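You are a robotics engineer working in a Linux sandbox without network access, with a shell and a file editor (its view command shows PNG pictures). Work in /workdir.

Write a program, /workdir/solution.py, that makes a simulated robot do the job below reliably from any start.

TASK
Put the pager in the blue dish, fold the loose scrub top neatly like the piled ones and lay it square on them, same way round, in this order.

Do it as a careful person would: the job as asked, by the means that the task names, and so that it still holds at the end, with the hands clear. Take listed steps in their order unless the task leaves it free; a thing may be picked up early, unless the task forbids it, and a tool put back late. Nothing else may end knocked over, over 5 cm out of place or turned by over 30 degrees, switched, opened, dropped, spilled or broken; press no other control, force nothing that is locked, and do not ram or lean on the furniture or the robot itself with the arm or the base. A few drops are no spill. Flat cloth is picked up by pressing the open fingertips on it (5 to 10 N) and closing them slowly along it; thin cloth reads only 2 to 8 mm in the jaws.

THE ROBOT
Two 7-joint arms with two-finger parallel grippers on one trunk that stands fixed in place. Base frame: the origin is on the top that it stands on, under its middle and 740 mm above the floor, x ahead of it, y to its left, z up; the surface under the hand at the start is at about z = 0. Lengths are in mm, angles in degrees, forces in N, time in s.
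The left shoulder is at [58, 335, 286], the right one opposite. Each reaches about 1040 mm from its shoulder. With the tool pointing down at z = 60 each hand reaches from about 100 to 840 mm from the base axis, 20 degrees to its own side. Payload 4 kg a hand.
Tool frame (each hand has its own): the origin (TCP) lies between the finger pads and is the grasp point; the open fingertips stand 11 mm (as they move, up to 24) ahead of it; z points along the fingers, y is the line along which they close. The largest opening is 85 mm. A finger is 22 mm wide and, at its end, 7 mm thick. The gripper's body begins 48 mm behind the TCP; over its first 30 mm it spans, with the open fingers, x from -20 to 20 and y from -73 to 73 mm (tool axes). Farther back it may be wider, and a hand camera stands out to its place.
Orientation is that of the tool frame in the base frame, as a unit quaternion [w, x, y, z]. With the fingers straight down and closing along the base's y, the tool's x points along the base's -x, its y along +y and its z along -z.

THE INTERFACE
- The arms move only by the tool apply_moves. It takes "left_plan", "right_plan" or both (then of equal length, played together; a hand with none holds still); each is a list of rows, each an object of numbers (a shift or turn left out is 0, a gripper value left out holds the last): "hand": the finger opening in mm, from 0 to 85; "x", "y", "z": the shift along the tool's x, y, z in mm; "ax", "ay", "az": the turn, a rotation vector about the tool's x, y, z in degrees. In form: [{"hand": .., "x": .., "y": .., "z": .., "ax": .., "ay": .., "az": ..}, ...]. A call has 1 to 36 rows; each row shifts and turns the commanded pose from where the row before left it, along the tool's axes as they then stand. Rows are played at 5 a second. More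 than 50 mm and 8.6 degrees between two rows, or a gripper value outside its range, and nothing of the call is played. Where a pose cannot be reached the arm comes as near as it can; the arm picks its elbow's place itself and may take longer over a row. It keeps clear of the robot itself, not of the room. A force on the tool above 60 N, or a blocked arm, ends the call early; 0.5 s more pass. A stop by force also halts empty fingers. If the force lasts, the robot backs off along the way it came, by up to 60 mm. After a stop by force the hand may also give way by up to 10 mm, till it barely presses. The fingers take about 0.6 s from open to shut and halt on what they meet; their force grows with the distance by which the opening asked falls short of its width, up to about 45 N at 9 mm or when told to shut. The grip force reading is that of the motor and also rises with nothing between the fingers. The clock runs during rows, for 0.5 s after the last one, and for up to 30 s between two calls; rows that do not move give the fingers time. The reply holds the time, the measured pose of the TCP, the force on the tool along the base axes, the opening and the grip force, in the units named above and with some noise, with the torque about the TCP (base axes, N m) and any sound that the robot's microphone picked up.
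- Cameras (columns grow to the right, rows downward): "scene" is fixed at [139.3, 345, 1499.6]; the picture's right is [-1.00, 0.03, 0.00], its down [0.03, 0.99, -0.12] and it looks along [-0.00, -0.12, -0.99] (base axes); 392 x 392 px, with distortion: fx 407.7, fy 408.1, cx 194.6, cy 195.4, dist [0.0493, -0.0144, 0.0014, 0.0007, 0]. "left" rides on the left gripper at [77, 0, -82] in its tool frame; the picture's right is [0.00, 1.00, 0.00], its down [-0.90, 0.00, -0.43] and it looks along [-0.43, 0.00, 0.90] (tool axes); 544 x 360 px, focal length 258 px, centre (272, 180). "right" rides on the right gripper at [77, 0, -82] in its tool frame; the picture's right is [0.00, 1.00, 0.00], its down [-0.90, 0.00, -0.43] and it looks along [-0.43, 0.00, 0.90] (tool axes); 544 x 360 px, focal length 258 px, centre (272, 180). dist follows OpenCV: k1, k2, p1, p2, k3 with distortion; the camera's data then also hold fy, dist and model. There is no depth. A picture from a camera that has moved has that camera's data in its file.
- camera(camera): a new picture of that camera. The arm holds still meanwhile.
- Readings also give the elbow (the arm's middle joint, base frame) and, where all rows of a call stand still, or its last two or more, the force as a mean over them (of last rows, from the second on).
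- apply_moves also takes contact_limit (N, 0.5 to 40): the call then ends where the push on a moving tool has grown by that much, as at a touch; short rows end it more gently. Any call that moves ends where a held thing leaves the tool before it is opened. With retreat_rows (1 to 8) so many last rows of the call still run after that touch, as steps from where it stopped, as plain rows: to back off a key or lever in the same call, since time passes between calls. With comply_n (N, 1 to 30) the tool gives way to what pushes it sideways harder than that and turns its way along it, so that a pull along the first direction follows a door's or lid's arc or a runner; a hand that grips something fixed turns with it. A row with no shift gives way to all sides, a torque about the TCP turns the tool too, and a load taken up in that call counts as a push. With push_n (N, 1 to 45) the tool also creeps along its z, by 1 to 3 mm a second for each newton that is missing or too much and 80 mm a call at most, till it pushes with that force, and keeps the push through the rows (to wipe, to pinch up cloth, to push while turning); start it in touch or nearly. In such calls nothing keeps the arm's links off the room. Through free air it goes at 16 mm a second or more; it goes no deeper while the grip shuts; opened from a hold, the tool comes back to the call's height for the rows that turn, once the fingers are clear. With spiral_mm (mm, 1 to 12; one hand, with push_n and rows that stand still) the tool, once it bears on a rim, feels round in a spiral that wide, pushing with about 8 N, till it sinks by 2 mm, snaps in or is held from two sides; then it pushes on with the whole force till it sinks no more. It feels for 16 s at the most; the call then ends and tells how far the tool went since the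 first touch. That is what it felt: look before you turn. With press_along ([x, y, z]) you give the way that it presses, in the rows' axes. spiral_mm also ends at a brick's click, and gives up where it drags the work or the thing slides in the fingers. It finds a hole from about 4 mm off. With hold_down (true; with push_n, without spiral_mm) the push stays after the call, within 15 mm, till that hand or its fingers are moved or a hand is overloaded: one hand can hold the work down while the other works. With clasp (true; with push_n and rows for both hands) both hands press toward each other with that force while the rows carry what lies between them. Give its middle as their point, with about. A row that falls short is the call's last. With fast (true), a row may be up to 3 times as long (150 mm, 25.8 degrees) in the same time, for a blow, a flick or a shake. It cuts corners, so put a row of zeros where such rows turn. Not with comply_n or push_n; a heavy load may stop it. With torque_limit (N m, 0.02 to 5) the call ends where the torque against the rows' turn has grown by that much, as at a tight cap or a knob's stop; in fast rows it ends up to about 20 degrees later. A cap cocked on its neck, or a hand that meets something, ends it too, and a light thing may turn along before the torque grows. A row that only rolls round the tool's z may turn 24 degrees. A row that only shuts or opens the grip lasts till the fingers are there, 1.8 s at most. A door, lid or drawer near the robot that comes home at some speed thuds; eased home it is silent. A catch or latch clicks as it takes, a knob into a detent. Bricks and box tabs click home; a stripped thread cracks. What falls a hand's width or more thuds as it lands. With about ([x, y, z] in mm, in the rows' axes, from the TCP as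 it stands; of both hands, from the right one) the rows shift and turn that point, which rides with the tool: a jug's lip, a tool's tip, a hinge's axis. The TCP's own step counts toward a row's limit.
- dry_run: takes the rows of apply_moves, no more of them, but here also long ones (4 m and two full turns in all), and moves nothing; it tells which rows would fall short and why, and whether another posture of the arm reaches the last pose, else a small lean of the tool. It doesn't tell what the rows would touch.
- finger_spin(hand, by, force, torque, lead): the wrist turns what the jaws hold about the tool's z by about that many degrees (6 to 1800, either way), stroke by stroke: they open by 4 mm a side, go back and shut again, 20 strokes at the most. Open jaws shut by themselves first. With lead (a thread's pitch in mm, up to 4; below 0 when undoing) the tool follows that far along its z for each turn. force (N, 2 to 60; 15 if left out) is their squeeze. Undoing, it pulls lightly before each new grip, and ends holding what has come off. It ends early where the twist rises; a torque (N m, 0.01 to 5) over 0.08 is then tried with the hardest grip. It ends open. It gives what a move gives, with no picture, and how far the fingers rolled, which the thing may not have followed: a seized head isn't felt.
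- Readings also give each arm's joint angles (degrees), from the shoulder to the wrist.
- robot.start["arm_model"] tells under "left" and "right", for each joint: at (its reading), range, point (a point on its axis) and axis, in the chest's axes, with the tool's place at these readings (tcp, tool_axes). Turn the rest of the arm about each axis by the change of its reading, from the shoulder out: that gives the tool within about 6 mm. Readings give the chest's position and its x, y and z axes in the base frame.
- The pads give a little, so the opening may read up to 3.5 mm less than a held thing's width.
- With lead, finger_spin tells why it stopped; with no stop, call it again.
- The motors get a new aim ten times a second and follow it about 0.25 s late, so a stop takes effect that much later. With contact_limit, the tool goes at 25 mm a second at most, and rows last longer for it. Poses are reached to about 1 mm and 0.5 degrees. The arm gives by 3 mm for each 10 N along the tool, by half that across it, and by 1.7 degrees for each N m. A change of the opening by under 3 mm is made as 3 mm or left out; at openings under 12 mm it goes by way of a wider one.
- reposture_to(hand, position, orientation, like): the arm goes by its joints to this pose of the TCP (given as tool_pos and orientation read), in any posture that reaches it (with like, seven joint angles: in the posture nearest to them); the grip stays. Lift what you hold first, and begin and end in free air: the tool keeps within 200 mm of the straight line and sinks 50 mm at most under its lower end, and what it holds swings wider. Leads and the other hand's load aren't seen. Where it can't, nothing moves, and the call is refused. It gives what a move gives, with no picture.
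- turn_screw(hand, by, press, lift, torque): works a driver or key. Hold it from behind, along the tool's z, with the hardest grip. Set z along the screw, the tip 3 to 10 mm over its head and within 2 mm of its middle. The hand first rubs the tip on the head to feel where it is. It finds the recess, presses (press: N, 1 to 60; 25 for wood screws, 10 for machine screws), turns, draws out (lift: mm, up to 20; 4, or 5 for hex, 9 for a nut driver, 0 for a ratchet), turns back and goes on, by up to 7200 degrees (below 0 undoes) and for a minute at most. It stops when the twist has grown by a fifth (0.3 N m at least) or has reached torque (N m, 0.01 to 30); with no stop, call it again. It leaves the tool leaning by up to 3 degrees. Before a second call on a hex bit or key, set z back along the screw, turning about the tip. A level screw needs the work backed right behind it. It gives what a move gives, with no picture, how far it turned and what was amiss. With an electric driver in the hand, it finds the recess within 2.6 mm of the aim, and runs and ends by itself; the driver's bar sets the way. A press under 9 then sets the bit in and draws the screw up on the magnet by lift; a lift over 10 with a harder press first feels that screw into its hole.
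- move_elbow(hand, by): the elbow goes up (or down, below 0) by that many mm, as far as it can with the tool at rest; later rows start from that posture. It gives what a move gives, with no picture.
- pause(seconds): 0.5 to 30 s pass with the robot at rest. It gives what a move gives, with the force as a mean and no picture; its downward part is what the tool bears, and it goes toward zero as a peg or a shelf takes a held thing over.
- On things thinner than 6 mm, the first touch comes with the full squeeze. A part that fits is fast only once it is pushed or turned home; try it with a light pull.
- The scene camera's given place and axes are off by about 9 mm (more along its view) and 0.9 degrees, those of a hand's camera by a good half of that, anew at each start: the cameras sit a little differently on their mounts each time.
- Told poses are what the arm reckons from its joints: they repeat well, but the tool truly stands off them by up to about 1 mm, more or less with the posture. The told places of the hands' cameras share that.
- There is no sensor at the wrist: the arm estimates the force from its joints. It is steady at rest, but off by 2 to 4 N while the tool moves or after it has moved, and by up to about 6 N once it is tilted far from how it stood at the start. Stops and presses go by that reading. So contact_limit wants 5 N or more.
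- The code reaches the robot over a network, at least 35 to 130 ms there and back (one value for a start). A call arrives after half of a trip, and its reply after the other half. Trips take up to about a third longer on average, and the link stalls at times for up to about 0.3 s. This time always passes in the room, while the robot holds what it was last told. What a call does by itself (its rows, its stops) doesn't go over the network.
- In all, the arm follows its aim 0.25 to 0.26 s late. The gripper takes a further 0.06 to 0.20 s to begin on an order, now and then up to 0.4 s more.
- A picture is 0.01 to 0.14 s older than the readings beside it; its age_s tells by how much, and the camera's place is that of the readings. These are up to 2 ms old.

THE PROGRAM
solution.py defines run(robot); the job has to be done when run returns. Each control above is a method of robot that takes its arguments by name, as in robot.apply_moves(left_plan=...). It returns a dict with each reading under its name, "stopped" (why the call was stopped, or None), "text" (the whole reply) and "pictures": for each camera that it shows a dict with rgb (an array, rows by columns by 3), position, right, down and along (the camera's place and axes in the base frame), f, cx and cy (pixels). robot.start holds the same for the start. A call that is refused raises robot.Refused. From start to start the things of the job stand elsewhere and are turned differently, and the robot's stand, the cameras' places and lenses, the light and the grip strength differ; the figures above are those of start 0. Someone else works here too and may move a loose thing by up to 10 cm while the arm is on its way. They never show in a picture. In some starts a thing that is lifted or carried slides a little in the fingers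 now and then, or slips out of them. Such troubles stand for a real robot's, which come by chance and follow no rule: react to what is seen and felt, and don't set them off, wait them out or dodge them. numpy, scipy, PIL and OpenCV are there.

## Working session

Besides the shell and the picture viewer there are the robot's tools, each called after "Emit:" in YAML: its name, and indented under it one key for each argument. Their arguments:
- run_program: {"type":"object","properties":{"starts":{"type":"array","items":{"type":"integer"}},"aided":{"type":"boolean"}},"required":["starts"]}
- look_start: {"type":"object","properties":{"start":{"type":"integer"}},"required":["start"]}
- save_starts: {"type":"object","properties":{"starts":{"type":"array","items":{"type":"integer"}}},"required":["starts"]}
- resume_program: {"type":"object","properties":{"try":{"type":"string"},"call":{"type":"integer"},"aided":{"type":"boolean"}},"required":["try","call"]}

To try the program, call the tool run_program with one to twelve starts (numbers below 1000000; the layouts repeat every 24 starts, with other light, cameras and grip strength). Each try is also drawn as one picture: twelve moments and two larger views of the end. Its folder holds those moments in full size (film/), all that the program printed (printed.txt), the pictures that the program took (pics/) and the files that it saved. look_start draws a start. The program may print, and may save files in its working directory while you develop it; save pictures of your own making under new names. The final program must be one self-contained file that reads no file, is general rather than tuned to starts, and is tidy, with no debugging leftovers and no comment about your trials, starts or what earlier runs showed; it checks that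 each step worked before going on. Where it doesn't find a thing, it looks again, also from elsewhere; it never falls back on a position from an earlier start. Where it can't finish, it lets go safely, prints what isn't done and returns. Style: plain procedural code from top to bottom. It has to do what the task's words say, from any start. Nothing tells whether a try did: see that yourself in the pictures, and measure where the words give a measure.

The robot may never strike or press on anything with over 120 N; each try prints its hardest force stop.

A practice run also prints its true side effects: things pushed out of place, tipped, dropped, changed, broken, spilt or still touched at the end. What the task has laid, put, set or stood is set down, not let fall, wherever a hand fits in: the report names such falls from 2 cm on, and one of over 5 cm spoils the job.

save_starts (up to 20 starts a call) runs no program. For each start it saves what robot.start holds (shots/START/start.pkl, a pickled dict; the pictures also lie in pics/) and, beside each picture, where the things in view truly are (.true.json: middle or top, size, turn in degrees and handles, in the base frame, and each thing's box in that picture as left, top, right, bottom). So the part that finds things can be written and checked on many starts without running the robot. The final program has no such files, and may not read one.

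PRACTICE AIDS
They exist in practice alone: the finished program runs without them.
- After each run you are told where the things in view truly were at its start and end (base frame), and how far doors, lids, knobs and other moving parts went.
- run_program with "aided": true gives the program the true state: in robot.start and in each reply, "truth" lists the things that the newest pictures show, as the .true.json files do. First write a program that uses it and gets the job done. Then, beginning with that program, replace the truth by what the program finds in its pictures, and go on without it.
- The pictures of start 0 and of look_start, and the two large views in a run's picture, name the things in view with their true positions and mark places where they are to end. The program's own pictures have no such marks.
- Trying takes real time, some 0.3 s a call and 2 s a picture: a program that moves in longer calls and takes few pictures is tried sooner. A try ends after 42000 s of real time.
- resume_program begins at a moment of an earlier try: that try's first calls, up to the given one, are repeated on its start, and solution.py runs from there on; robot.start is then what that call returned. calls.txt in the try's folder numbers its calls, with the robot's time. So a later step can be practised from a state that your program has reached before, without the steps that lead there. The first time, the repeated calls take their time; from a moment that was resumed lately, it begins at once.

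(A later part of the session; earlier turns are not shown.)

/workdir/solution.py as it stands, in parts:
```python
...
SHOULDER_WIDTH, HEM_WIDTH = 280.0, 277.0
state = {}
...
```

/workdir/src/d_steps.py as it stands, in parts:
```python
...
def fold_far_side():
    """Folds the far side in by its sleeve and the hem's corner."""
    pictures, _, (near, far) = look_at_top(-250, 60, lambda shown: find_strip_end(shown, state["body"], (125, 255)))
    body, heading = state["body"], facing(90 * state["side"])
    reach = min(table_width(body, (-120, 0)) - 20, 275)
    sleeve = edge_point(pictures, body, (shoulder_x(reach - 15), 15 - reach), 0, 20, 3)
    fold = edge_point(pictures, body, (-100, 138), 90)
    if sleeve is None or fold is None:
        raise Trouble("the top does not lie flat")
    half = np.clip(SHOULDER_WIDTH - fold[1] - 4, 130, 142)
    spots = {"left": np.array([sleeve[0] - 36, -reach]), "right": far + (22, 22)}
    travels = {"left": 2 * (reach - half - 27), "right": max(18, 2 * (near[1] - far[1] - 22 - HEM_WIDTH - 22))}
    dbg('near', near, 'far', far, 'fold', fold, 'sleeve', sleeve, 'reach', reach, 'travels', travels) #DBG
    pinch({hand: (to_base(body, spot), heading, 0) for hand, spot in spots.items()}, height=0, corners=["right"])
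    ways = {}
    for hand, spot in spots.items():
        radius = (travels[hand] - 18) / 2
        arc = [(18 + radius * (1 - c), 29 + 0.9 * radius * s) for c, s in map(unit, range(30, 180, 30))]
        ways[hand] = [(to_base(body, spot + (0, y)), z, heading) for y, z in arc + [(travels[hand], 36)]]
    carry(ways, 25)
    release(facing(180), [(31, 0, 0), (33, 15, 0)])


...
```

```bash
cd /workdir; sed -n 1,345p src/d_steps.py
```

```text
# ---------------------------------------------------------------- looking

def calibrate(hand, picture):
    """How a hand's camera sits on its mount, by this picture and the earlier ones."""
    opening, errors = reading(hand, "width"), state["mount errors"][hand]
    if opening > 80 and len(errors) < 5:
        error = mount_error(picture, pose_of(hand), opening)
        if error is not None:
            errors.append(error)
            dbg('  mount', hand, error * [1, 1, 1, 57.3]) #DBG
    return np.median(errors, 0) if errors else np.zeros(4)


def look(hand):
    """A new, prepared picture from a hand's camera."""
    picture = state["robot"].camera(camera=hand)["pictures"][hand]
    dbg_look(hand, picture) #DBG
    state["pictures"][hand] = prepare(picture, pose_of(hand), reading(hand, "width"), calibrate(hand, picture))
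    return state["pictures"][hand]


def viewpoint(hand, xy, z, heading):
    """An aim at height z that shows xy; where the hand has to lean, it stays back."""
    lean, inward = 6 * unit(heading) * (z > 350), -unit(outward(hand, xy))
    for back in range(0, 400, 20):
        target = aim(hand, xy + back * inward, z, heading, lean)
        if z * np.tan(np.radians((lean - target[4:]) @ inward)) < back + 40:
            break
    return target


def hover(spots):
    """Brings the open hands to where they show {hand: (xy, z, heading)}."""
    travel({hand: viewpoint(hand, *spot) for hand, spot in spots.items()})


def seek(hand, name, spot, find):
    """Looks from (xy, z, heading) till find() sees the thing, from higher up and other sides if need be."""
    xy, z, heading = spot
    for higher, turn in ((0, 0), (100, -35), (min(300, 520 - z), 25)):
        hover({hand: (xy, z + higher, heading + turn)})
        found = find([look(hand)])
        if found is not None:
            return found
        dbg('  not seen:', name) #DBG
    raise Trouble(f"could not find {name}")


def easy_heading(hand, xy, heading):
    """This heading or its opposite: the one that winds the wrist less and keeps the camera off the robot."""
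    out = outward(hand, xy)

    def trouble(angle):
        posts = (np.zeros(2), SHOULDER[HANDS[hand == "left"]][:2])
        return abs(angle - out) + 2 * max(0, 150 - min(norm(xy + 77 * unit(angle) - post) for post in posts))

    return min((out + wrap(heading + turn - out) for turn in (0, 180)), key=trouble)


# ---------------------------------------------------------------- carrying cloth

def retake(hands):
    """After a slip: a hand that still holds goes back, and the other pinches the cloth up where it fell."""
    stopped = state["reply"]["stopped"] or ""
    lost = [hand for hand in hands if reading(hand, "width") < 0.3 or f"({hand} hand)" in stopped]
    gone = {hand: aim_now(hand) - state["pinched at"][hand] for hand in hands}
    if max(norm(way[:3]) for way in gone.values()) > 280:
        raise Trouble("the top slipped out of the fingers in mid-air")
    print("The top slipped out of the fingers; taking it anew.")
    dbg_status('SLIP') #DBG
    move({hand: [shifted(state["pinched at"][hand], z=150 if hand in lost else 8)] for hand in hands}, 25)
    for hand in lost:
        (xy, heading, lean), manner, edge, before = state["pinches"][hand]
        drawn_along = gone[hand][:2] * (0.35 if len(hands) == 1 else 0.1)
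        shift = seek(hand, "the cloth that slipped", (xy, 190, heading),
                     lambda pictures: outline_shift(before, pictures, xy, drawn_along, edge))
        pinch({hand: (xy + shift, heading, lean)}, *manner)
    dbg_peek() #DBG


def carry(ways, step=35):
    """Carries pinched cloth through {hand: [(xy, z, heading), ...]}, and takes it anew if it slips."""
    for tries_left in (2, 1, 0):
        with contextlib.suppress(Slip):
            move({hand: [aim(hand, *point) for point in way] for hand, way in ways.items()}, step)
            dbg_status('carried') #DBG
            if all(reading(hand, "width") >= 0.3 for hand in ways):
                return
        if tries_left:
            retake(ways)
    raise Trouble("the top would not stay in the fingers")


# ---------------------------------------------------------------- places
# In the room's frame x = 0 is the table's far edge and y = 0 the side of the pile.
# The top is folded in a lane along the robot's front: x = 0 is its near fold, y = 0 its hem.

def room(x, y):
    return to_base(state["room"], (x, y))


def in_room(xy):
    return to_local(state["room"], xy)


def lane(x, y):
    return to_base(state["lane"], (x, y))


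def facing(angle):
    return state["lane"][1] + angle


def off_pile(points):
    return clearance(state["pile"], PILE_SIZE, points)


def set_room(edge, pile):
    side = to_local(edge, to_base(pile, PILE_OUTLINE))[:, 1].max() + 8
    state["room"], state["pile"] = (to_base(edge, (0, side)), edge[1]), pile


def set_lane():
    """Lays the lane clear of the pile, the dish, the arms' feet and the table's edges.

    Its side is 1 if it lies to the robot's left, where both hands reach the hem, and -1 if it
    lies to the right, where both reach the shoulders.
    """
    origins = np.stack(np.meshgrid(np.arange(80, 190, 3.0), np.arange(-600, 0, 3.0)), -1).reshape(-1, 1, 2)
    cloth = [(x, y) for x in range(0, 391, 39) for y in (0, 40, 80, 120, 250, 400, 550)]
    choices = []
    for angle in range(-15, 16):
        frames = (origins, angle)
        pile = off_pile(to_base(frames, cloth)).min(1)
        hand, collar = (clearance(state["dish"], DISH_SIZE, to_base(frames, points)).min(1) for points in
                        ([(-45, 640), (0, 655)], [(60, 685), (135, 670), (210, 685), (340, 625)]))
        depths = -in_room(to_base(frames, [(415, 550), (275, 650), (0, 0)]))[..., 0]
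        feet = -to_local(frames, [SHOULDER[name][:2] for name in HANDS])[..., 0].max(1)
        wishes = ((pile, 44, 4), (pile, 56, 0.1), (hand, 12, 2), (collar, 0, 0.1), (feet, 100, 0.5),
                  (depths.min(1), 22, 1), (TABLE_DEPTH - depths.max(1), 0, 2))
        cost = sum(weight * np.maximum(least - gap, 0) ** 2 for gap, least, weight in wishes)
        ahead, aside = (to_base(frames, (0, -HEM / 2))[:, 0] @ axes_of((0, angle)).T).T
        cost = cost + 2 * angle ** 2 + 0.1 * (ahead - 167) ** 2 + 0.02 * (abs(aside) - 210) ** 2
        choices.append((cost.min(), angle, origins[cost.argmin(), 0]))
    _, angle, origin = min(choices)
    state["lane"] = (origin, float(angle))
    state["side"] = 1 if lane(0, -HEM / 2)[1] > 0 else -1


# ---------------------------------------------------------------- the steps

def survey():
    """Finds the table's edge, the pile, the loose top, the dish and the pager."""
    finders = {"edge": find_table_edge,
               "pile": lambda pictures: find_pile(pictures, (450, 0), 850, 50),
               "top": lambda pictures: find_loose_top(pictures, (450, 0), 850),
               "dish": lambda pictures: find_dish(pictures, (450, 0), 850),
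               "pager": lambda pictures: find_pager(pictures[-1:], (350, -200), 550)
               or find_pager(pictures[-2:-1], (350, 200), 550)}
    found = dict.fromkeys(finders)
    for hand in HANDS:
        if hand in state["reply"]["pictures"]:
            calibrate(hand, state["reply"]["pictures"][hand])
    for spots in (((380, 300), (380, -300)), ((450, 50), (680, -470)), ((250, 600), (300, -100))):
        travel({hand: aim(hand, spot, 490, 0, (12, 0)) for hand, spot in zip(HANDS, spots)})
        pictures = [look(hand) for hand in HANDS]
        found = {name: found[name] or find(pictures) for name, find in finders.items()}
        if all(found.values()):
            state.update(found)
            set_room(found["edge"], found["pile"])
            dbg('survey', {k: (v[0].round().tolist(), round(v[1], 1)) for k, v in found.items()}) #DBG
            return
    raise Trouble("could not find the " + " or the ".join(name for name in found if not found[name]))


def locate_pager(hand, near):
    """The pager's frame as seen from right above it."""
    for _ in range(4):
        pager = seek(hand, "the pager", (near[0], 150, easy_heading(hand, near[0], near[1])),
                     lambda pictures: find_pager(pictures, near[0], 1.1 * reading(hand, "tool_pos")[2]))
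        dbg('  pager', pager[0], round(pager[1]), round(state['score'], 2)) #DBG
        if norm(pager[0] - pose_of(hand)[0][:2]) < 25 and pose_of(hand)[0][2] < 200:
            break
        near = pager
    return pager


def pick_pager(hand, pager):
    """Grips the pager across its width, with the fingertips just clear of what it lies on.

    If a finger lands on something beside it, they go down again less open.
    """
    heading = easy_heading(hand, pager[0], pager[1])
    for opening in (70, 55):
        move({hand: [aim(hand, pager[0], z, heading, level=True) for z in (90, 50)]}, opening=opening)
        move({hand: [aim(hand, pager[0], 22, heading, level=True)]}, 10, contact_limit=8)
        dbg_status('down on the pager') #DBG
        if aim_now(hand)[2] < 34:
            break
    if state["reply"]["stopped"]:
        rise([hand], 5)
    set_opening([hand], 37)
    dbg_status('gripped') #DBG
    if abs(reading(hand, "width") - PAGER_SIZE[1]) > 6:
        raise Trouble("the fingers missed the pager")
    return aim_now(hand)[2]


def bring_pager(hand, grip_height):
    """Carries the pager low over the table and sets it down in the dish, wherever that now is."""
    start, dish, z = aim_now(hand), state["dish"], grip_height + 45
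    heading = easy_heading(hand, dish[0], dish[1] + 90)
    ys = in_room(start[:2])[1], in_room(dish[0])[1]
    way = [shifted(start, z=45)]
    if abs(ys[1] - ys[0]) > 250:
        way += [aim(hand, room(-150, y), z, turn) for y, turn in zip(np.linspace(*ys, 5)[[1, 3]], (start[3], heading))]
    way.append(aim(hand, dish[0], z, heading))
    move({hand: way}, 35)
    if not arrived(hand, way[-1], 15):
        rise([hand], 70)
        untwist(hand, shifted(way[-1], z=70))
        move({hand: way[-1:]})
    seen = find_outline([look(hand)], "dish", rectangle(DISH_SIZE), dish, DISH_HEIGHT - 2)
    for higher in (130, 260):
        if seen is None:
            move({hand: [aim(hand, dish[0], z + higher, heading)]})
            seen = find_dish([look(hand)], dish[0], 300)
    if seen is None:
        raise Trouble("could not find the dish")
    state["dish"], heading = seen, heading + wrap(seen[1] + 90 - heading, 180)
    move({hand: [aim(hand, seen[0], height, heading, level=True) for height in (z, z - 12)]})
    for limit in (6, 8):
        move({hand: [aim(hand, seen[0], 22, heading, level=True)]}, 10, contact_limit=limit)
        if aim_now(hand)[2] < grip_height + 9:
            break
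    if reading(hand, "width") < PAGER_SIZE[1] - 6:
        raise Trouble("the pager slipped out of the fingers")
    if not arrived(hand, xyz(seen[0], grip_height), 20):
        raise Trouble("the pager did not get down into the dish")
    dbg_status('set down') #DBG
    set_opening([hand], 62)
    rise([hand], 60)


def put_pager_in_dish():
    upright = np.zeros((1, 2))
    hand = min(HANDS, key=lambda hand: sum(strain(hand, xyz(state[name][0], 25), upright)[0]
                                           for name in ("pager", "dish")))
    other = HANDS[hand == "left"]
    hover({other: (SHOULDER[other][:2] + (330, 150 if other == "left" else -150), 350, 0)})
    pager = state["pager"]
    for _ in range(7):
        pager = locate_pager(hand, pager)
        if norm(pager[0] - state["dish"][0]) < 200:
            state["dish"] = seek(hand, "the dish", (state["dish"][0], 220, aim_now(hand)[3]),
                                 lambda pictures: find_dish(pictures, state["dish"][0], 300))
            corners = to_local(state["dish"], to_base(pager, rectangle(PAGER_SIZE)))
            dbg('  in dish', abs(corners).max(0)) #DBG
            if np.all(abs(corners) < np.array(DISH_SIZE) / 2):
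                return
        try:
            bring_pager(hand, pick_pager(hand, pager))
        except Trouble as trouble:
            print(f"Taking the pager anew: {trouble}.")
            let_go()
        now = aim_now(hand)
        pager = (now[:2], now[3])
    raise Trouble("the pager would not stay in the fingers")


def over_pile(turn=-90):
    return state["pile"][0], 440, state["pile"][1] + turn


def over_packet():
    return state["packet"][0], 440, state["packet"][1] - 90 * state["side"]


def locate_pile(turn=-90):
    return seek("right", "the pile", over_pile(turn),
                lambda pictures: find_pile(pictures, state["pile"][0], 420, state.get("pile height", 60) - 10))


def measure_pile():
    """Finds the pile's place and, by a light touch, its height."""
    set_room(state["edge"], locate_pile())
    xy, heading = state["pile"][0], aim_now("right")[3]
    move({"right": [aim("right", xy, 150, heading, level=True)]})
    move({"right": [aim("right", xy, 20, heading, level=True)]}, 10, contact_limit=7)
    state["pile height"] = aim_now("right")[2] - tip_height(aim_now("right"), 85)
    dbg_status('pile height %.1f' % state["pile height"]) #DBG
    rise(["right"], 150)


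def locate_shoulder():
    """The loose top's frame as seen from right above its flat shoulder."""
    top = state["top"]
    for _ in range(4):
        hover({"left": (to_base(top, (-55, -230)), 150, top[1] - 28)})
        seen = find_outline([look("left")], "cloth", neck_outline(-330, -60), top, 3, 30)
        if seen is not None and norm(to_local(top, to_base(seen, (-55, -230))) - (-55, -230)) < 20:
            return seen
        middle = to_base(top, (-150, -50))
        top = seen or seek("left", "the loose top", (middle, 480, top[1]),
                           lambda pictures: find_loose_top(pictures, middle, 600))
    raise Trouble("could not find the loose top's shoulder")


def spread_top():
    """Lifts the top by a shoulder and the hem's corner on that side, and lays it out in the lane, face up."""
    set_lane()
    dbg('lane', state["lane"], state["side"]) #DBG
    top, flip = locate_shoulder(), 90 * (state["side"] - 1)
    pinch({"left": (to_base(top, (shoulder_x(232) - 6.5, -232)), top[1] - 28, 0)})
    carry({"left": [(to_base(top, (-70, -120)), 220, top[1] + 20)]})
    corner = seek("right", "the hem's corner", (to_base(top, (-145, -365)), 170, top[1] + 150 + flip),
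                  lambda pictures: find_hem_corner(pictures, top))
    dbg('corner', corner[0], round(corner[1])) #DBG
    pinch({"right": (to_base(corner, (23, 23)), corner[1] + 90 + flip, 0)}, height=-1, corners=["right"])
    near = 115 + max(to_local(state["lane"], SHOULDER[hand][:2])[0] for hand in HANDS)
    far = 453
    while far > 350 and (min(off_pile(lane(far - 5, y)) for y in (25, 125)) < 40 or in_room(lane(far, 605))[0] > 20):
        far -= 5
    dbg('near', near, 'far', far) #DBG
    way = [(238, 630), (near + 120, 600), (near, far - near + 35), (far - 300, 340), (far, 40)]
    left = [(278, 425, 330, 45), (258, 545, 500, 70)] + [(x, 605, z, 70) for x, z in way]
    right = [(238, 85, 250, 130), (248, 50, 500, 100)] + [(min(x, far - 5), 25, z, 90) for x, z in way]
    carry({"left": [(lane(x, y), z, facing(turn)) for x, y, z, turn in left],
           "right": [(lane(x, y), z, facing(turn + flip)) for x, y, z, turn in right]})
    release(facing(0), [(5, 0, 0), (7, 15, 0)], opening=40)
    state["body"] = (lane(far - 212, 665), facing(90))


def look_at_top(right, left, find_hem):
    """Looks at both ends of the top as it lies in the lane.

    Gives the picture of the neck, the neck's frame and what find_hem() sees in the body's frame.
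    """
    body, heading = state["body"], facing(90 * state["side"])
    spots = {hand: (to_base(body, (x, -30)), 280, heading) for hand, x in zip(HANDS, (-60, HEM + 60))}
    hover(spots)

    def find_neck(pictures):
```

```bash
cd /workdir; cat dev/fin.py; cat dev/build.sh
```

```text
"""fin.py RUN:x,y,yaw .. -> dev/t.png: last picture of a final-build run in the TRUE frame of the pile's top piece.
The camera's error is taken out with the picture of the bare pile from the same viewpoint."""
exec(open('/workdir/dev/off.py').read())
ims=[]
for arg in sys.argv[1:]:
    run,t=arg.split(':'); x,y,yaw=map(float,t.split(','))
    F=sorted(glob.glob(f'/workdir/runs/{run}/pics/*_right.png')); R=[raw(f) for f in F]
    E=[e for e in (mount_error(p,tool_of(p),85.2) for p in R[1:5]) if e is not None]; e=np.median(E,0)
    prep=lambda p: prepare(p,tool_of(p),85.2,e)
    last=R[-1]; d=[norm(p['position']-last['position'])+300*norm(p['right']-last['right']) for p in R[:-1]]
    near=[i for i in range(len(d)) if d[i]<40]
    true=(np.array([x,y]),yaw+90)
    seen=None
    for i in near[::-1]:
        seen=find_pile([prep(R[i])],true[0],420,49)
        if seen is not None: break
    off=to_local(true,seen[0]); 
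    if abs(wrap(seen[1]-true[1]))>90: true=(true[0],true[1]+180); off=-off
    frame=(to_base(seen,(-2.5,0)),true[1])          # box middle of the outline
    p=prep(last); z=float(os.environ.get('Z',68)); res=1.0
    X,Y=np.meshgrid(np.arange(230,-230,-res),np.arange(185,-185,-res),indexing='ij')
    cells=to_base(frame,np.stack([X,Y],-1))
    px=project(p,np.concatenate([cells,np.full(X.shape+(1,),z)],-1)).astype('f4')
    im=cv2.remap(p['rgb'],px[...,0],px[...,1],cv2.INTER_CUBIC).astype('f4'); im=np.clip(im*140/np.median(p['rgb'][...,1][p['cloth']>.5]),0,255).astype('u1')[...,::-1].copy()
    def box(pic,z):
        b=to_local(frame,patches([pic],'cloth',frame[0],400,z,1.0)[0]['border'])
        side=lambda s,a,c:np.median(b[(s*b[:,1]>100)&(b[:,0]>a)&(b[:,0]<c),1])
        return f"x {b[:,0].min():.0f}..{b[:,0].max():.0f} y {b[:,1].min():.0f}..{b[:,1].max():.0f} | fold {np.median(b[(b[:,0]<-140)&(abs(b[:,1])<110),0]):.0f} left {side(1,-160,-100):.0f}/{side(1,60,120):.0f} right {side(-1,-160,-100):.0f}/{side(-1,60,120):.0f} | L {np.ptp(b[:,0]):.0f} W {np.ptp(b[:,1]):.0f}"
    print(run,'seen-true',off,'%.1f'%wrap(seen[1]-true[1])); print('   pile',box(prep(R[i]),49)); print('   end ',box(p,z))
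    pts=np.array([[(185-b)/res,(230-a-2.5)/res] for a,b in PILE_OUTLINE]).astype('i4'); cv2.polylines(im,[pts],False,(0,0,255),1)
    cv2.putText(im,run,(4,14),0,.5,(0,255,255),1); ims.append(im)
cv2.imwrite('/workdir/dev/t.png',cv2.resize(np.hstack(ims),None,fx=1.4 if len(ims)<3 else 1,fy=1.4 if len(ims)<3 else 1,interpolation=cv2.INTER_CUBIC))
#!/bin/bash
# build.sh [final | RUN STEP]
cd /workdir
if [ "$1" = final ]; then cat src/[a-y]_*.py | grep -v '#DBG' > solution.py
else cat src/[a-z]_*.py > solution.py
  [ -n "$1" ] && sed -i "s/^RESUME = None/RESUME = ('$1', $2)/" solution.py
fi
python3 -m py_compile solution.py && wc -l solution.py; python3 -m pyflakes solution.py 2>/dev/null
```

```bash
cd /workdir; python3 dev/fin.py 105_start328:765,-453,144 105_start329:379,-295,95 105_start330:350,-319,90 105_start331:751,-486,151; cat dev/pk2.py; cat dev/widths.py
```

```text
105_start328 seen-true [ 2.2 -5. ] 0.6
   pile x -178..177 y -142..146 | fold -177 left 140/145 right -142/-139 | L 355 W 288
   end  x -195..179 y -155..170 | fold -191 left 163/137 right -148/-143 | L 374 W 325
105_start329 seen-true [ 1.9 -2. ] 0.3
   pile x -178..177 y -140..141 | fold -177 left 135/140 right -138/-139 | L 355 W 281
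   end  x -188..173 y -152..140 | fold -186 left 137/139 right -148/-135 | L 361 W 292
105_start330 seen-true [-0.2  0.3] 0.3
   pile x -177..175 y -139..140 | fold -176 left 135/140 right -138/-139 | L 352 W 279
   end  x -189..177 y -147..149 | fold -188 left 144/148 right -144/-139 | L 366 W 296
105_start331 seen-true [ 3.  -5.6] 0.3
   pile x -178..177 y -142..146 | fold -177 left 140/145 right -141/-140 | L 355 W 288
   end  x -186..182 y -160..158 | fold -185 left 156/141 right -158/-146 | L 368 W 318
import sys; runs=sys.argv[1:]; sys.argv=['x']
exec(open('/workdir/dev/restate.py').read())
rows=[]
for run in runs:
    P=rebuild(run); os.chdir('/tmp')
    L=[q for q in P if q[1]=='left']; R=[q for q in P if q[1]=='right']
    def flat(pics,frame,xs,z):
        X,Y=np.meshgrid(xs,np.arange(200,-200,-1.),indexing='ij'); cells=to_base(frame,np.stack([X,Y],-1))
        for p in pics:
            for c in range(3): p['c%d'%c]=np.where(np.isnan(p['cloth']),np.nan,p['rgb'][...,c]*140./np.median(p['rgb'][...,1][p['cloth']>.5])).astype('f4')
        im=np.nan_to_num(np.stack([sample(pics,'c%d'%c,cells,z) for c in (2,1,0)],-1)).clip(0,255).astype('u1')
        im[:,[60,340]]=(0,0,255); return im
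    guess=(room(-160,215),state['room'][1]+176); packet,length=find_packet([L[-2][2]],guess)
    body=(lane(135,666),facing(90))
    ims=[flat([L[-4][2],R[-6][2]],body,np.arange(60,-700,-1.),6), np.vstack([flat([L[-2][2]],packet,np.arange(60,-400,-1.),12),flat([L[-1][2],R[-2][2]],packet,np.arange(60,-240,-1.),10)])]
    cv2.putText(ims[0],run,(4,14),0,.5,(0,0,255),1); rows+=ims; print(run,'len',round(length),find_shoulders([L[-1][2],R[-2][2]],packet).ravel(), 'lane',state['lane'])
cv2.imwrite('/workdir/dev/t.png',cv2.resize(np.hstack(rows),None,fx=.8,fy=.8,interpolation=cv2.INTER_AREA))
import sys; runs=sys.argv[1:]; sys.argv=['x']
exec(open('/workdir/dev/restate.py').read())
def dbg(*a): pass
for run in runs:
    P=rebuild(run); os.chdir('/tmp')
    pairs=[(a[2],b[2]) for a,b in zip(P,P[1:]) if a[1]=='left' and b[1]=='right' and abs(a[3][0][2]-280)<12 and abs(b[3][0][2]-280)<12 and norm(a[3][0]-b[3][0])>420]
    pics=list(pairs[-1]); neck=find_outline(pics[:1],"cloth",neck_outline(-110,110),(lane(135,666),facing(90)),4); b=(neck[0],facing(90))
    out=[]
    for x in (-45,-150,-250,-350,-450,-550,-630):
        e=[edge_point(pics,b,(x,s*141),s*90,30,8,35) for s in (1,-1)]
        out.append('/'.join('  ?' if q is None else '%3.0f'%abs(q[1]) for q in e)+('=%3.0f'%(e[0][1]-e[1][1]) if all(q is not None for q in e) else '=  ?'))
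    print(run,state['side'],'%.1f'%(neck[1]-b[1]),' '.join(out))
```

View /workdir/dev/t.png

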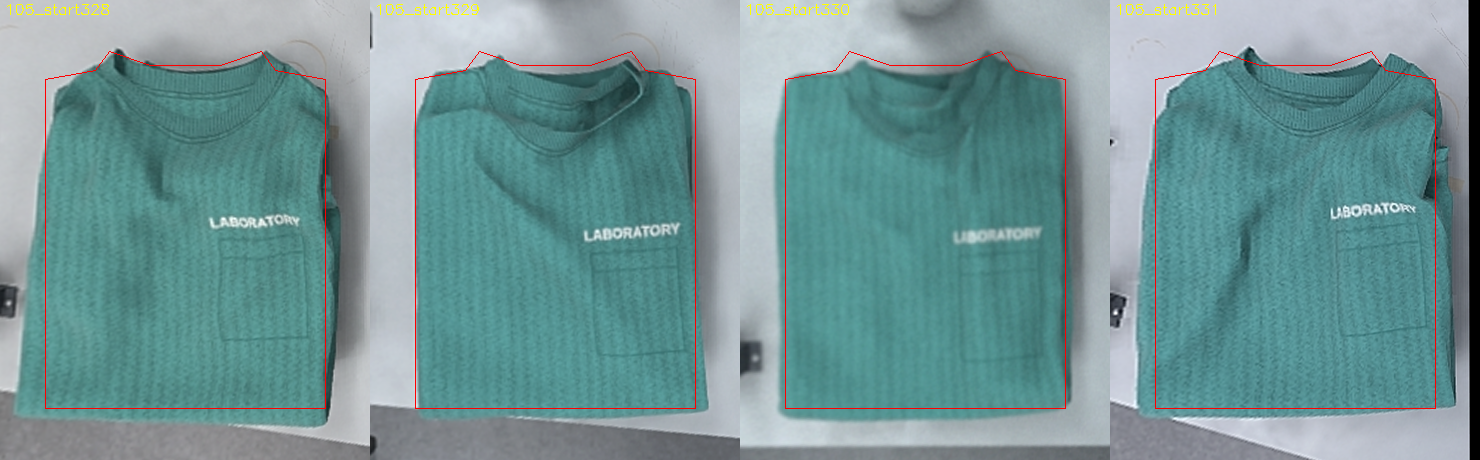

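```bash
cd /workdir; python3 dev/widths.py 105_start328 105_start329 105_start330 105_start331; python3 dev/pk2.py 105_start328 105_start331
```

```text
105_start328 -1 -1.7 147/140=288 148/140=288 154/132=287   ?/134=  ? 166/128=294 168/120=288 170/110=280
105_start329 1 1.1 142/142=284 133/144=278   ?/145=  ?   ?/146=  ? 138/144=281 138/138=276 140/127=266
105_start330 1 1.8 148/146=293 140/146=286   ?/146=  ?   ?/148=  ? 134/148=283 140/138=278 144/134=278
105_start331 -1 -1.8 144/146=290 142/146=289 142/144=285   ?/144=  ? 154/140=293 159/132=292 166/128=293
  packet L 373 W 293 281 [[  -0.5  145.5]
 [   5.5 -124.5]]
105_start328 len 353 [  -5.5  143.5    0.5 -127.5] lane (array([ 113., -474.]), -9.0)
  packet L 384 W 292 289 [[  -5.5  146.5]
 [   8.5 -130.5]]
105_start331 len 363 [ -14.5  142.5    3.5 -134.5] lane (array([ 137., -489.]), -2.0)
```

View /workdir/dev/t.png

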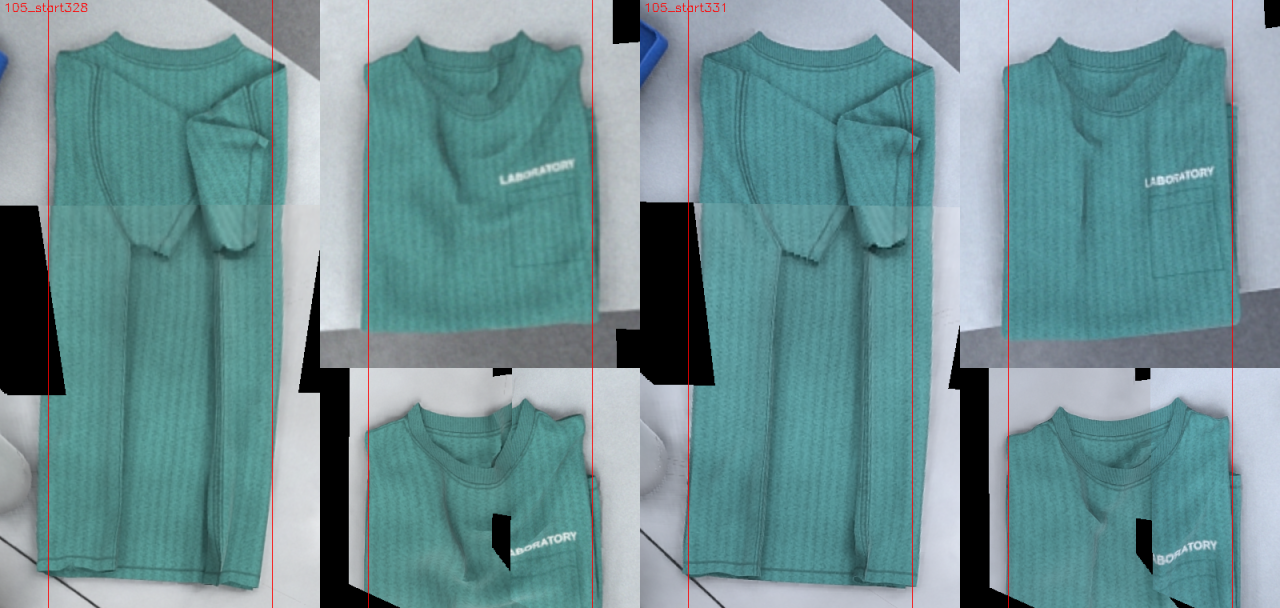

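```bash
cd /workdir; diff dev/src_v6/d_steps.py src/d_steps.py | tail -30; ls dev/x_326*; cat dev/x_326.py | head -60; cat src/z_debug.py; tail -12 runs/105_start329/calls.txt
```

```text
---
>     for opening in (70, 55):
>         move({hand: [aim(hand, pager[0], z, heading, level=True) for z in (90, 50)]}, opening=opening)
>         move({hand: [aim(hand, pager[0], 22, heading, level=True)]}, 10, contact_limit=8)
>         dbg_status('down on the pager') #DBG
>         if aim_now(hand)[2] < 34:
>             break
197a205
>     dbg_status('gripped') #DBG
211c219,224
<     move({hand: way + [aim(hand, dish[0], z, heading)]}, 35)
---
>     way.append(aim(hand, dish[0], z, heading))
>     move({hand: way}, 35)
>     if not arrived(hand, way[-1], 15):
>         rise([hand], 70)
>         untwist(hand, shifted(way[-1], z=70))
>         move({hand: way[-1:]})
226a240,241
>     if not arrived(hand, xyz(seen[0], grip_height), 20):
>         raise Trouble("the pager did not get down into the dish")
546c561,562
<     fold = (to_base(pile, ((8 if side > 0 else -5) - length / 2, -4)), pile[1] + 180)
---
>     ahead, aside, turn = (2, 2, -1.5) if side > 0 else (-5, -4, 0)
>     fold = (to_base(pile, (ahead - length / 2, aside)), pile[1] + 180 + turn)
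553c569
<         release(pile[1], [(44, 0, 12), (88 + inside, -4, 24), (123 + inside, -12, 24)])
---
>         release(pile[1], [(44, 2, 12), (77 + inside, -2, 24), (96 + inside, -8, 24)])
dev/x_326.py
dev/x_326b.py
dev/x_326c.py
dev/x_326d.py
dev/x_326e.py
dev/x_326f.py
RESUME = ('086_start326', 9)
def x_step():
    state["pinches"] = {}
    pile = state["pile"] = (np.array([336.5, -323.]), 182.4)
    floor, half, opening, length, inside = 57.0, 102, 85, 349, 8
    hang = length - inside - opening
    state["grips"] = {"left": (half, 0), "right": (-half, 0)}
    dbg_status('resumed')
    fold = (to_base(pile, (8 - length / 2, -4)), pile[1] + 180)
    carry_packet(fold, [(30, hang + 70), (30, hang + 25), (20, hang - 10), (-25, hang - 55)], floor)
    carry_packet(fold, [(-120, hang - 130), (70 - hang, 90), (-hang, 25)], floor)
    dbg_peek()
    direction, stroke, opening = pile[1], [(44, 0, 12), (88 + inside, -4, 24), (123 + inside, -12, 24)], 36
    play({hand: [aim_now(hand)] for hand in HANDS}, [opening]); dbg_status('opened')
    way, starts = unit(direction), {hand: aim_now(hand) for hand in HANDS}
    for d, z, lean in stroke:
        move({hand: [aim(hand, now[:2] + d * way, now[2] + z, now[3], now[4:] + lean * way)] for hand, now in starts.items()}, 15)
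        dbg_status('stroke'); dbg_peek()
    rise(HANDS, 85)
    hover({"left": (room(-200, 400), 300, facing(0)), "right": over_pile()}); look("right")
    dbg_extra(91)
STEPS[9] = ("x", x_step)


# dev only
import os, pickle, time
np.set_printoptions(precision=1, suppress=True, linewidth=200)
RESUME = None  #RESUME
STOP = 99
D = {"t0": time.time(), "n": 0, "truth": None}
def fmt(a):
    if isinstance(a, (float, np.floating)): return '%.4g' % a
    if isinstance(a, dict): return '{' + ', '.join(f'{k}: {fmt(v)}' for k, v in a.items()) + '}'
    if isinstance(a, (list, tuple)): return '(' + ' '.join(map(fmt, a)) + ')'
    return str(a)
def dbg(*a):
    with open('log.txt', 'a') as f: print(*map(fmt, a), file=f)
def dbg_status(tag):
    r = state["reply"]
    dbg(' ', tag, 't=%.0f/%.0f' % (r['time_s'], time.time() - D['t0']), r['stopped'] and 'STOP' or '', *[f"|{h[0]} {[round(v) for v in r[h+'_tool_pos']]} w{r[h+'_width']} F{[round(v) for v in r[h+'_contact_force']]} j3={round(r[h+'_joint angles'][2])}" for h in HANDS])
def dbg_call(paths, first, options):
    if state["reply"]["stopped"]: dbg('   STOPPED', state["reply"]["stopped"][:90])
    for h, p in paths.items():
        t = p[min(len(p), first + 36) - 1]; pos, R = pose_of(h)
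        e = norm(pos - pose_at(t)[0]); a = np.degrees(Rotation.from_matrix(R.T @ orientation(t[3], t[4:])).magnitude())
        if (e > 6.5 or a > 2.5) and not options: dbg('   SHORT', h, round(e, 1), round(a, 1), t.round(), reading(h, 'joint angles'))
def dbg_truth():
    for t in D["truth"] or []:
        if t['name'] == 'teal scrub top' and t['centre'] != D.get('last'):
            f = lambda a: [int(v) for v in a]; c = t['own_corners']; D['last'] = t['centre']
            dbg('   TRUE H-', f(c[0]), 'H+', f(c[1]), 'T+', f(c[2]), 'T-', f(c[3]), 'neck', f(t['neck']), 'top', t['top_z'])
            if D['step'] >= 8:
                fr = state['packet'] if t['centre'][2] < 40 else state['pile']
                if D['step'] == 9 or t['centre'][2] < 40: dbg('   CORNERS', [tuple(f(to_local(fr, q[:2]))) + (int(q[2]),) for q in t['corners']], 'neck', f(to_local(fr, t['neck'][:2])), 'H', [f(to_local(fr, q[:2])) for q in c[:2]], t['lies_open'])
def dbg_look(hand, picture):
    dbg_truth()
    pickle.dump((picture, pose_of(hand), reading(hand, 'width'), state["mount errors"][hand]), open('look%02d_%d_%s.pkl' % (D['n'], D['step'], hand[0]), 'wb')); D['n'] += 1
def dbg_peek():
    for hand in HANDS:
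        p = state["robot"].camera(camera=hand)["pictures"][hand]; dbg_truth()
        cv2.imwrite('peek%02d_%d_%s.png' % (D['n'], D['step'], hand[0]), p['rgb'][:, :, ::-1]); D['n'] += 1
class Spy:
    def __init__(s, robot): s.robot = robot; s.Refused = robot.Refused; s.calls = 0
    def __getattr__(s, name):
        def call(**k):
            s.calls += 1; r = getattr(s.robot, name)(**k)
            if name == 'camera': D["truth"] = r.get('truth')
            return r
        return call
def dbg_begin(robot):
    state["robot"] = Spy(robot)
    if not RESUME or robot.start.get('time_s', 9) < 1: return 0
    state.update(pickle.load(open(f'/workdir/runs/{RESUME[0]}/state{RESUME[1]}.pk', 'rb')))
    state["reply"] = robot.start if 'left_tool_pos' in robot.start else robot.pause(seconds=0.5)
    return RESUME[1]
def dbg_step(index, first):
    if index < first or index > STOP: return True
    D['step'] = index
    pickle.dump({k: v for k, v in state.items() if k not in ('robot', 'reply', 'pictures', 'pinches')}, open(f'state{index}.pk', 'wb'))
    dbg('==', index, STEPS[index][0], 'calls', state["robot"].calls, 't=%.0f/%.0f' % (state["reply"]['time_s'], time.time() - D['t0']))
def dbg_extra(tag=91):
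    pile = state["pile"]; step, D['step'] = D['step'], tag; back = aim_now("right"); heading = pile[1] + (90 if tag < 90 else -90)
    for x in (-65, 65):
        hover({"right": (to_base(pile, (x - 10, 10 if tag < 90 else -50 if state['side'] < 0 else -10)), 320, heading)}); look("right")
    D['step'] = step
def dbg_packet(): pass
86 196.4 s camera
87 199.6 s apply_moves
88 203.5 s apply_moves
89 207.2 s apply_moves
90 210.2 s apply_moves
91 213.7 s apply_moves
92 216.8 s apply_moves
93 218.0 s apply_moves
94 220.6 s apply_moves
95 221.6 s apply_moves
96 227.4 s apply_moves
97 227.4 s camera
```

```bash
cd /workdir; python3 - <<'E'
p='src/d_steps.py'; s=open(p).read()
s=s.replace('''    half = np.clip(SHOULDER_WIDTH - fold[1] - 4, 130, 142)
''','''    half, width = np.clip(SHOULDER_WIDTH - fold[1] - 4, 130, 142), HEM_WIDTH - (0 if state["side"] > 0 else 15)
''')
s=s.replace('''2 * (near[1] - far[1] - 22 - HEM_WIDTH - 22))}''','''2 * (near[1] - far[1] - width - 44))}''')
s=s.replace('''(2, 2, -1.5) if side > 0 else (-5, -4, 0)''','''(8, 2, -1.5) if side > 0 else (0, -5, 0)''')
s=s.replace('''[(44, 2, 12), (77 + inside, -2, 24), (96 + inside, -8, 24)]''','''[(44, 1, 12), (81 + inside, -3, 24), (103 + inside, -9, 24)]''')
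open(p,'w').write(s)
E
diff dev/src_v7/d_steps.py src/d_steps.py; dev/build.sh; python3 dev/mock.py 2>&1 | tail -3; python3 dev/mock.py B 15 2>&1 | tail -3; dev/build.sh final; awk 'length>120' solution.py; grep -c dbg solution.py; cp solution.py dev/final_v8.py; rm -rf dev/src_v8; cp -r src dev/src_v8
```

```text
391c391
<     half = np.clip(SHOULDER_WIDTH - fold[1] - 4, 130, 142)
---
>     half, width = np.clip(SHOULDER_WIDTH - fold[1] - 4, 130, 142), HEM_WIDTH - (0 if state["side"] > 0 else 15)
393c393
<     travels = {"left": 2 * (reach - half - 27), "right": max(18, 2 * (near[1] - far[1] - 22 - HEM_WIDTH - 22))}
---
>     travels = {"left": 2 * (reach - half - 27), "right": max(18, 2 * (near[1] - far[1] - width - 44))}
561c561
<     ahead, aside, turn = (2, 2, -1.5) if side > 0 else (-5, -4, 0)
---
>     ahead, aside, turn = (8, 2, -1.5) if side > 0 else (0, -5, 0)
569c569
<         release(pile[1], [(44, 2, 12), (77 + inside, -2, 24), (96 + inside, -8, 24)])
---
>         release(pile[1], [(44, 1, 12), (81 + inside, -3, 24), (103 + inside, -9, 24)])
1409 solution.py
== 9 checking that it lies square calls 96 t=162/7
lettering [-7.2  2.4] 0.04324 overhang [-9.8 -3.1]
The pager is in the dish and the folded top lies on the pile.
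      ! right [ 700. -398.  320.] strain 0 lean 8 [ 4. -0.] rel 160
      ! right [ 654. -511.  320.] strain 0 lean 3 [-0. -0.] rel 165
The pager is in the dish and the folded top lies on the pile.
1298 solution.py
0
```

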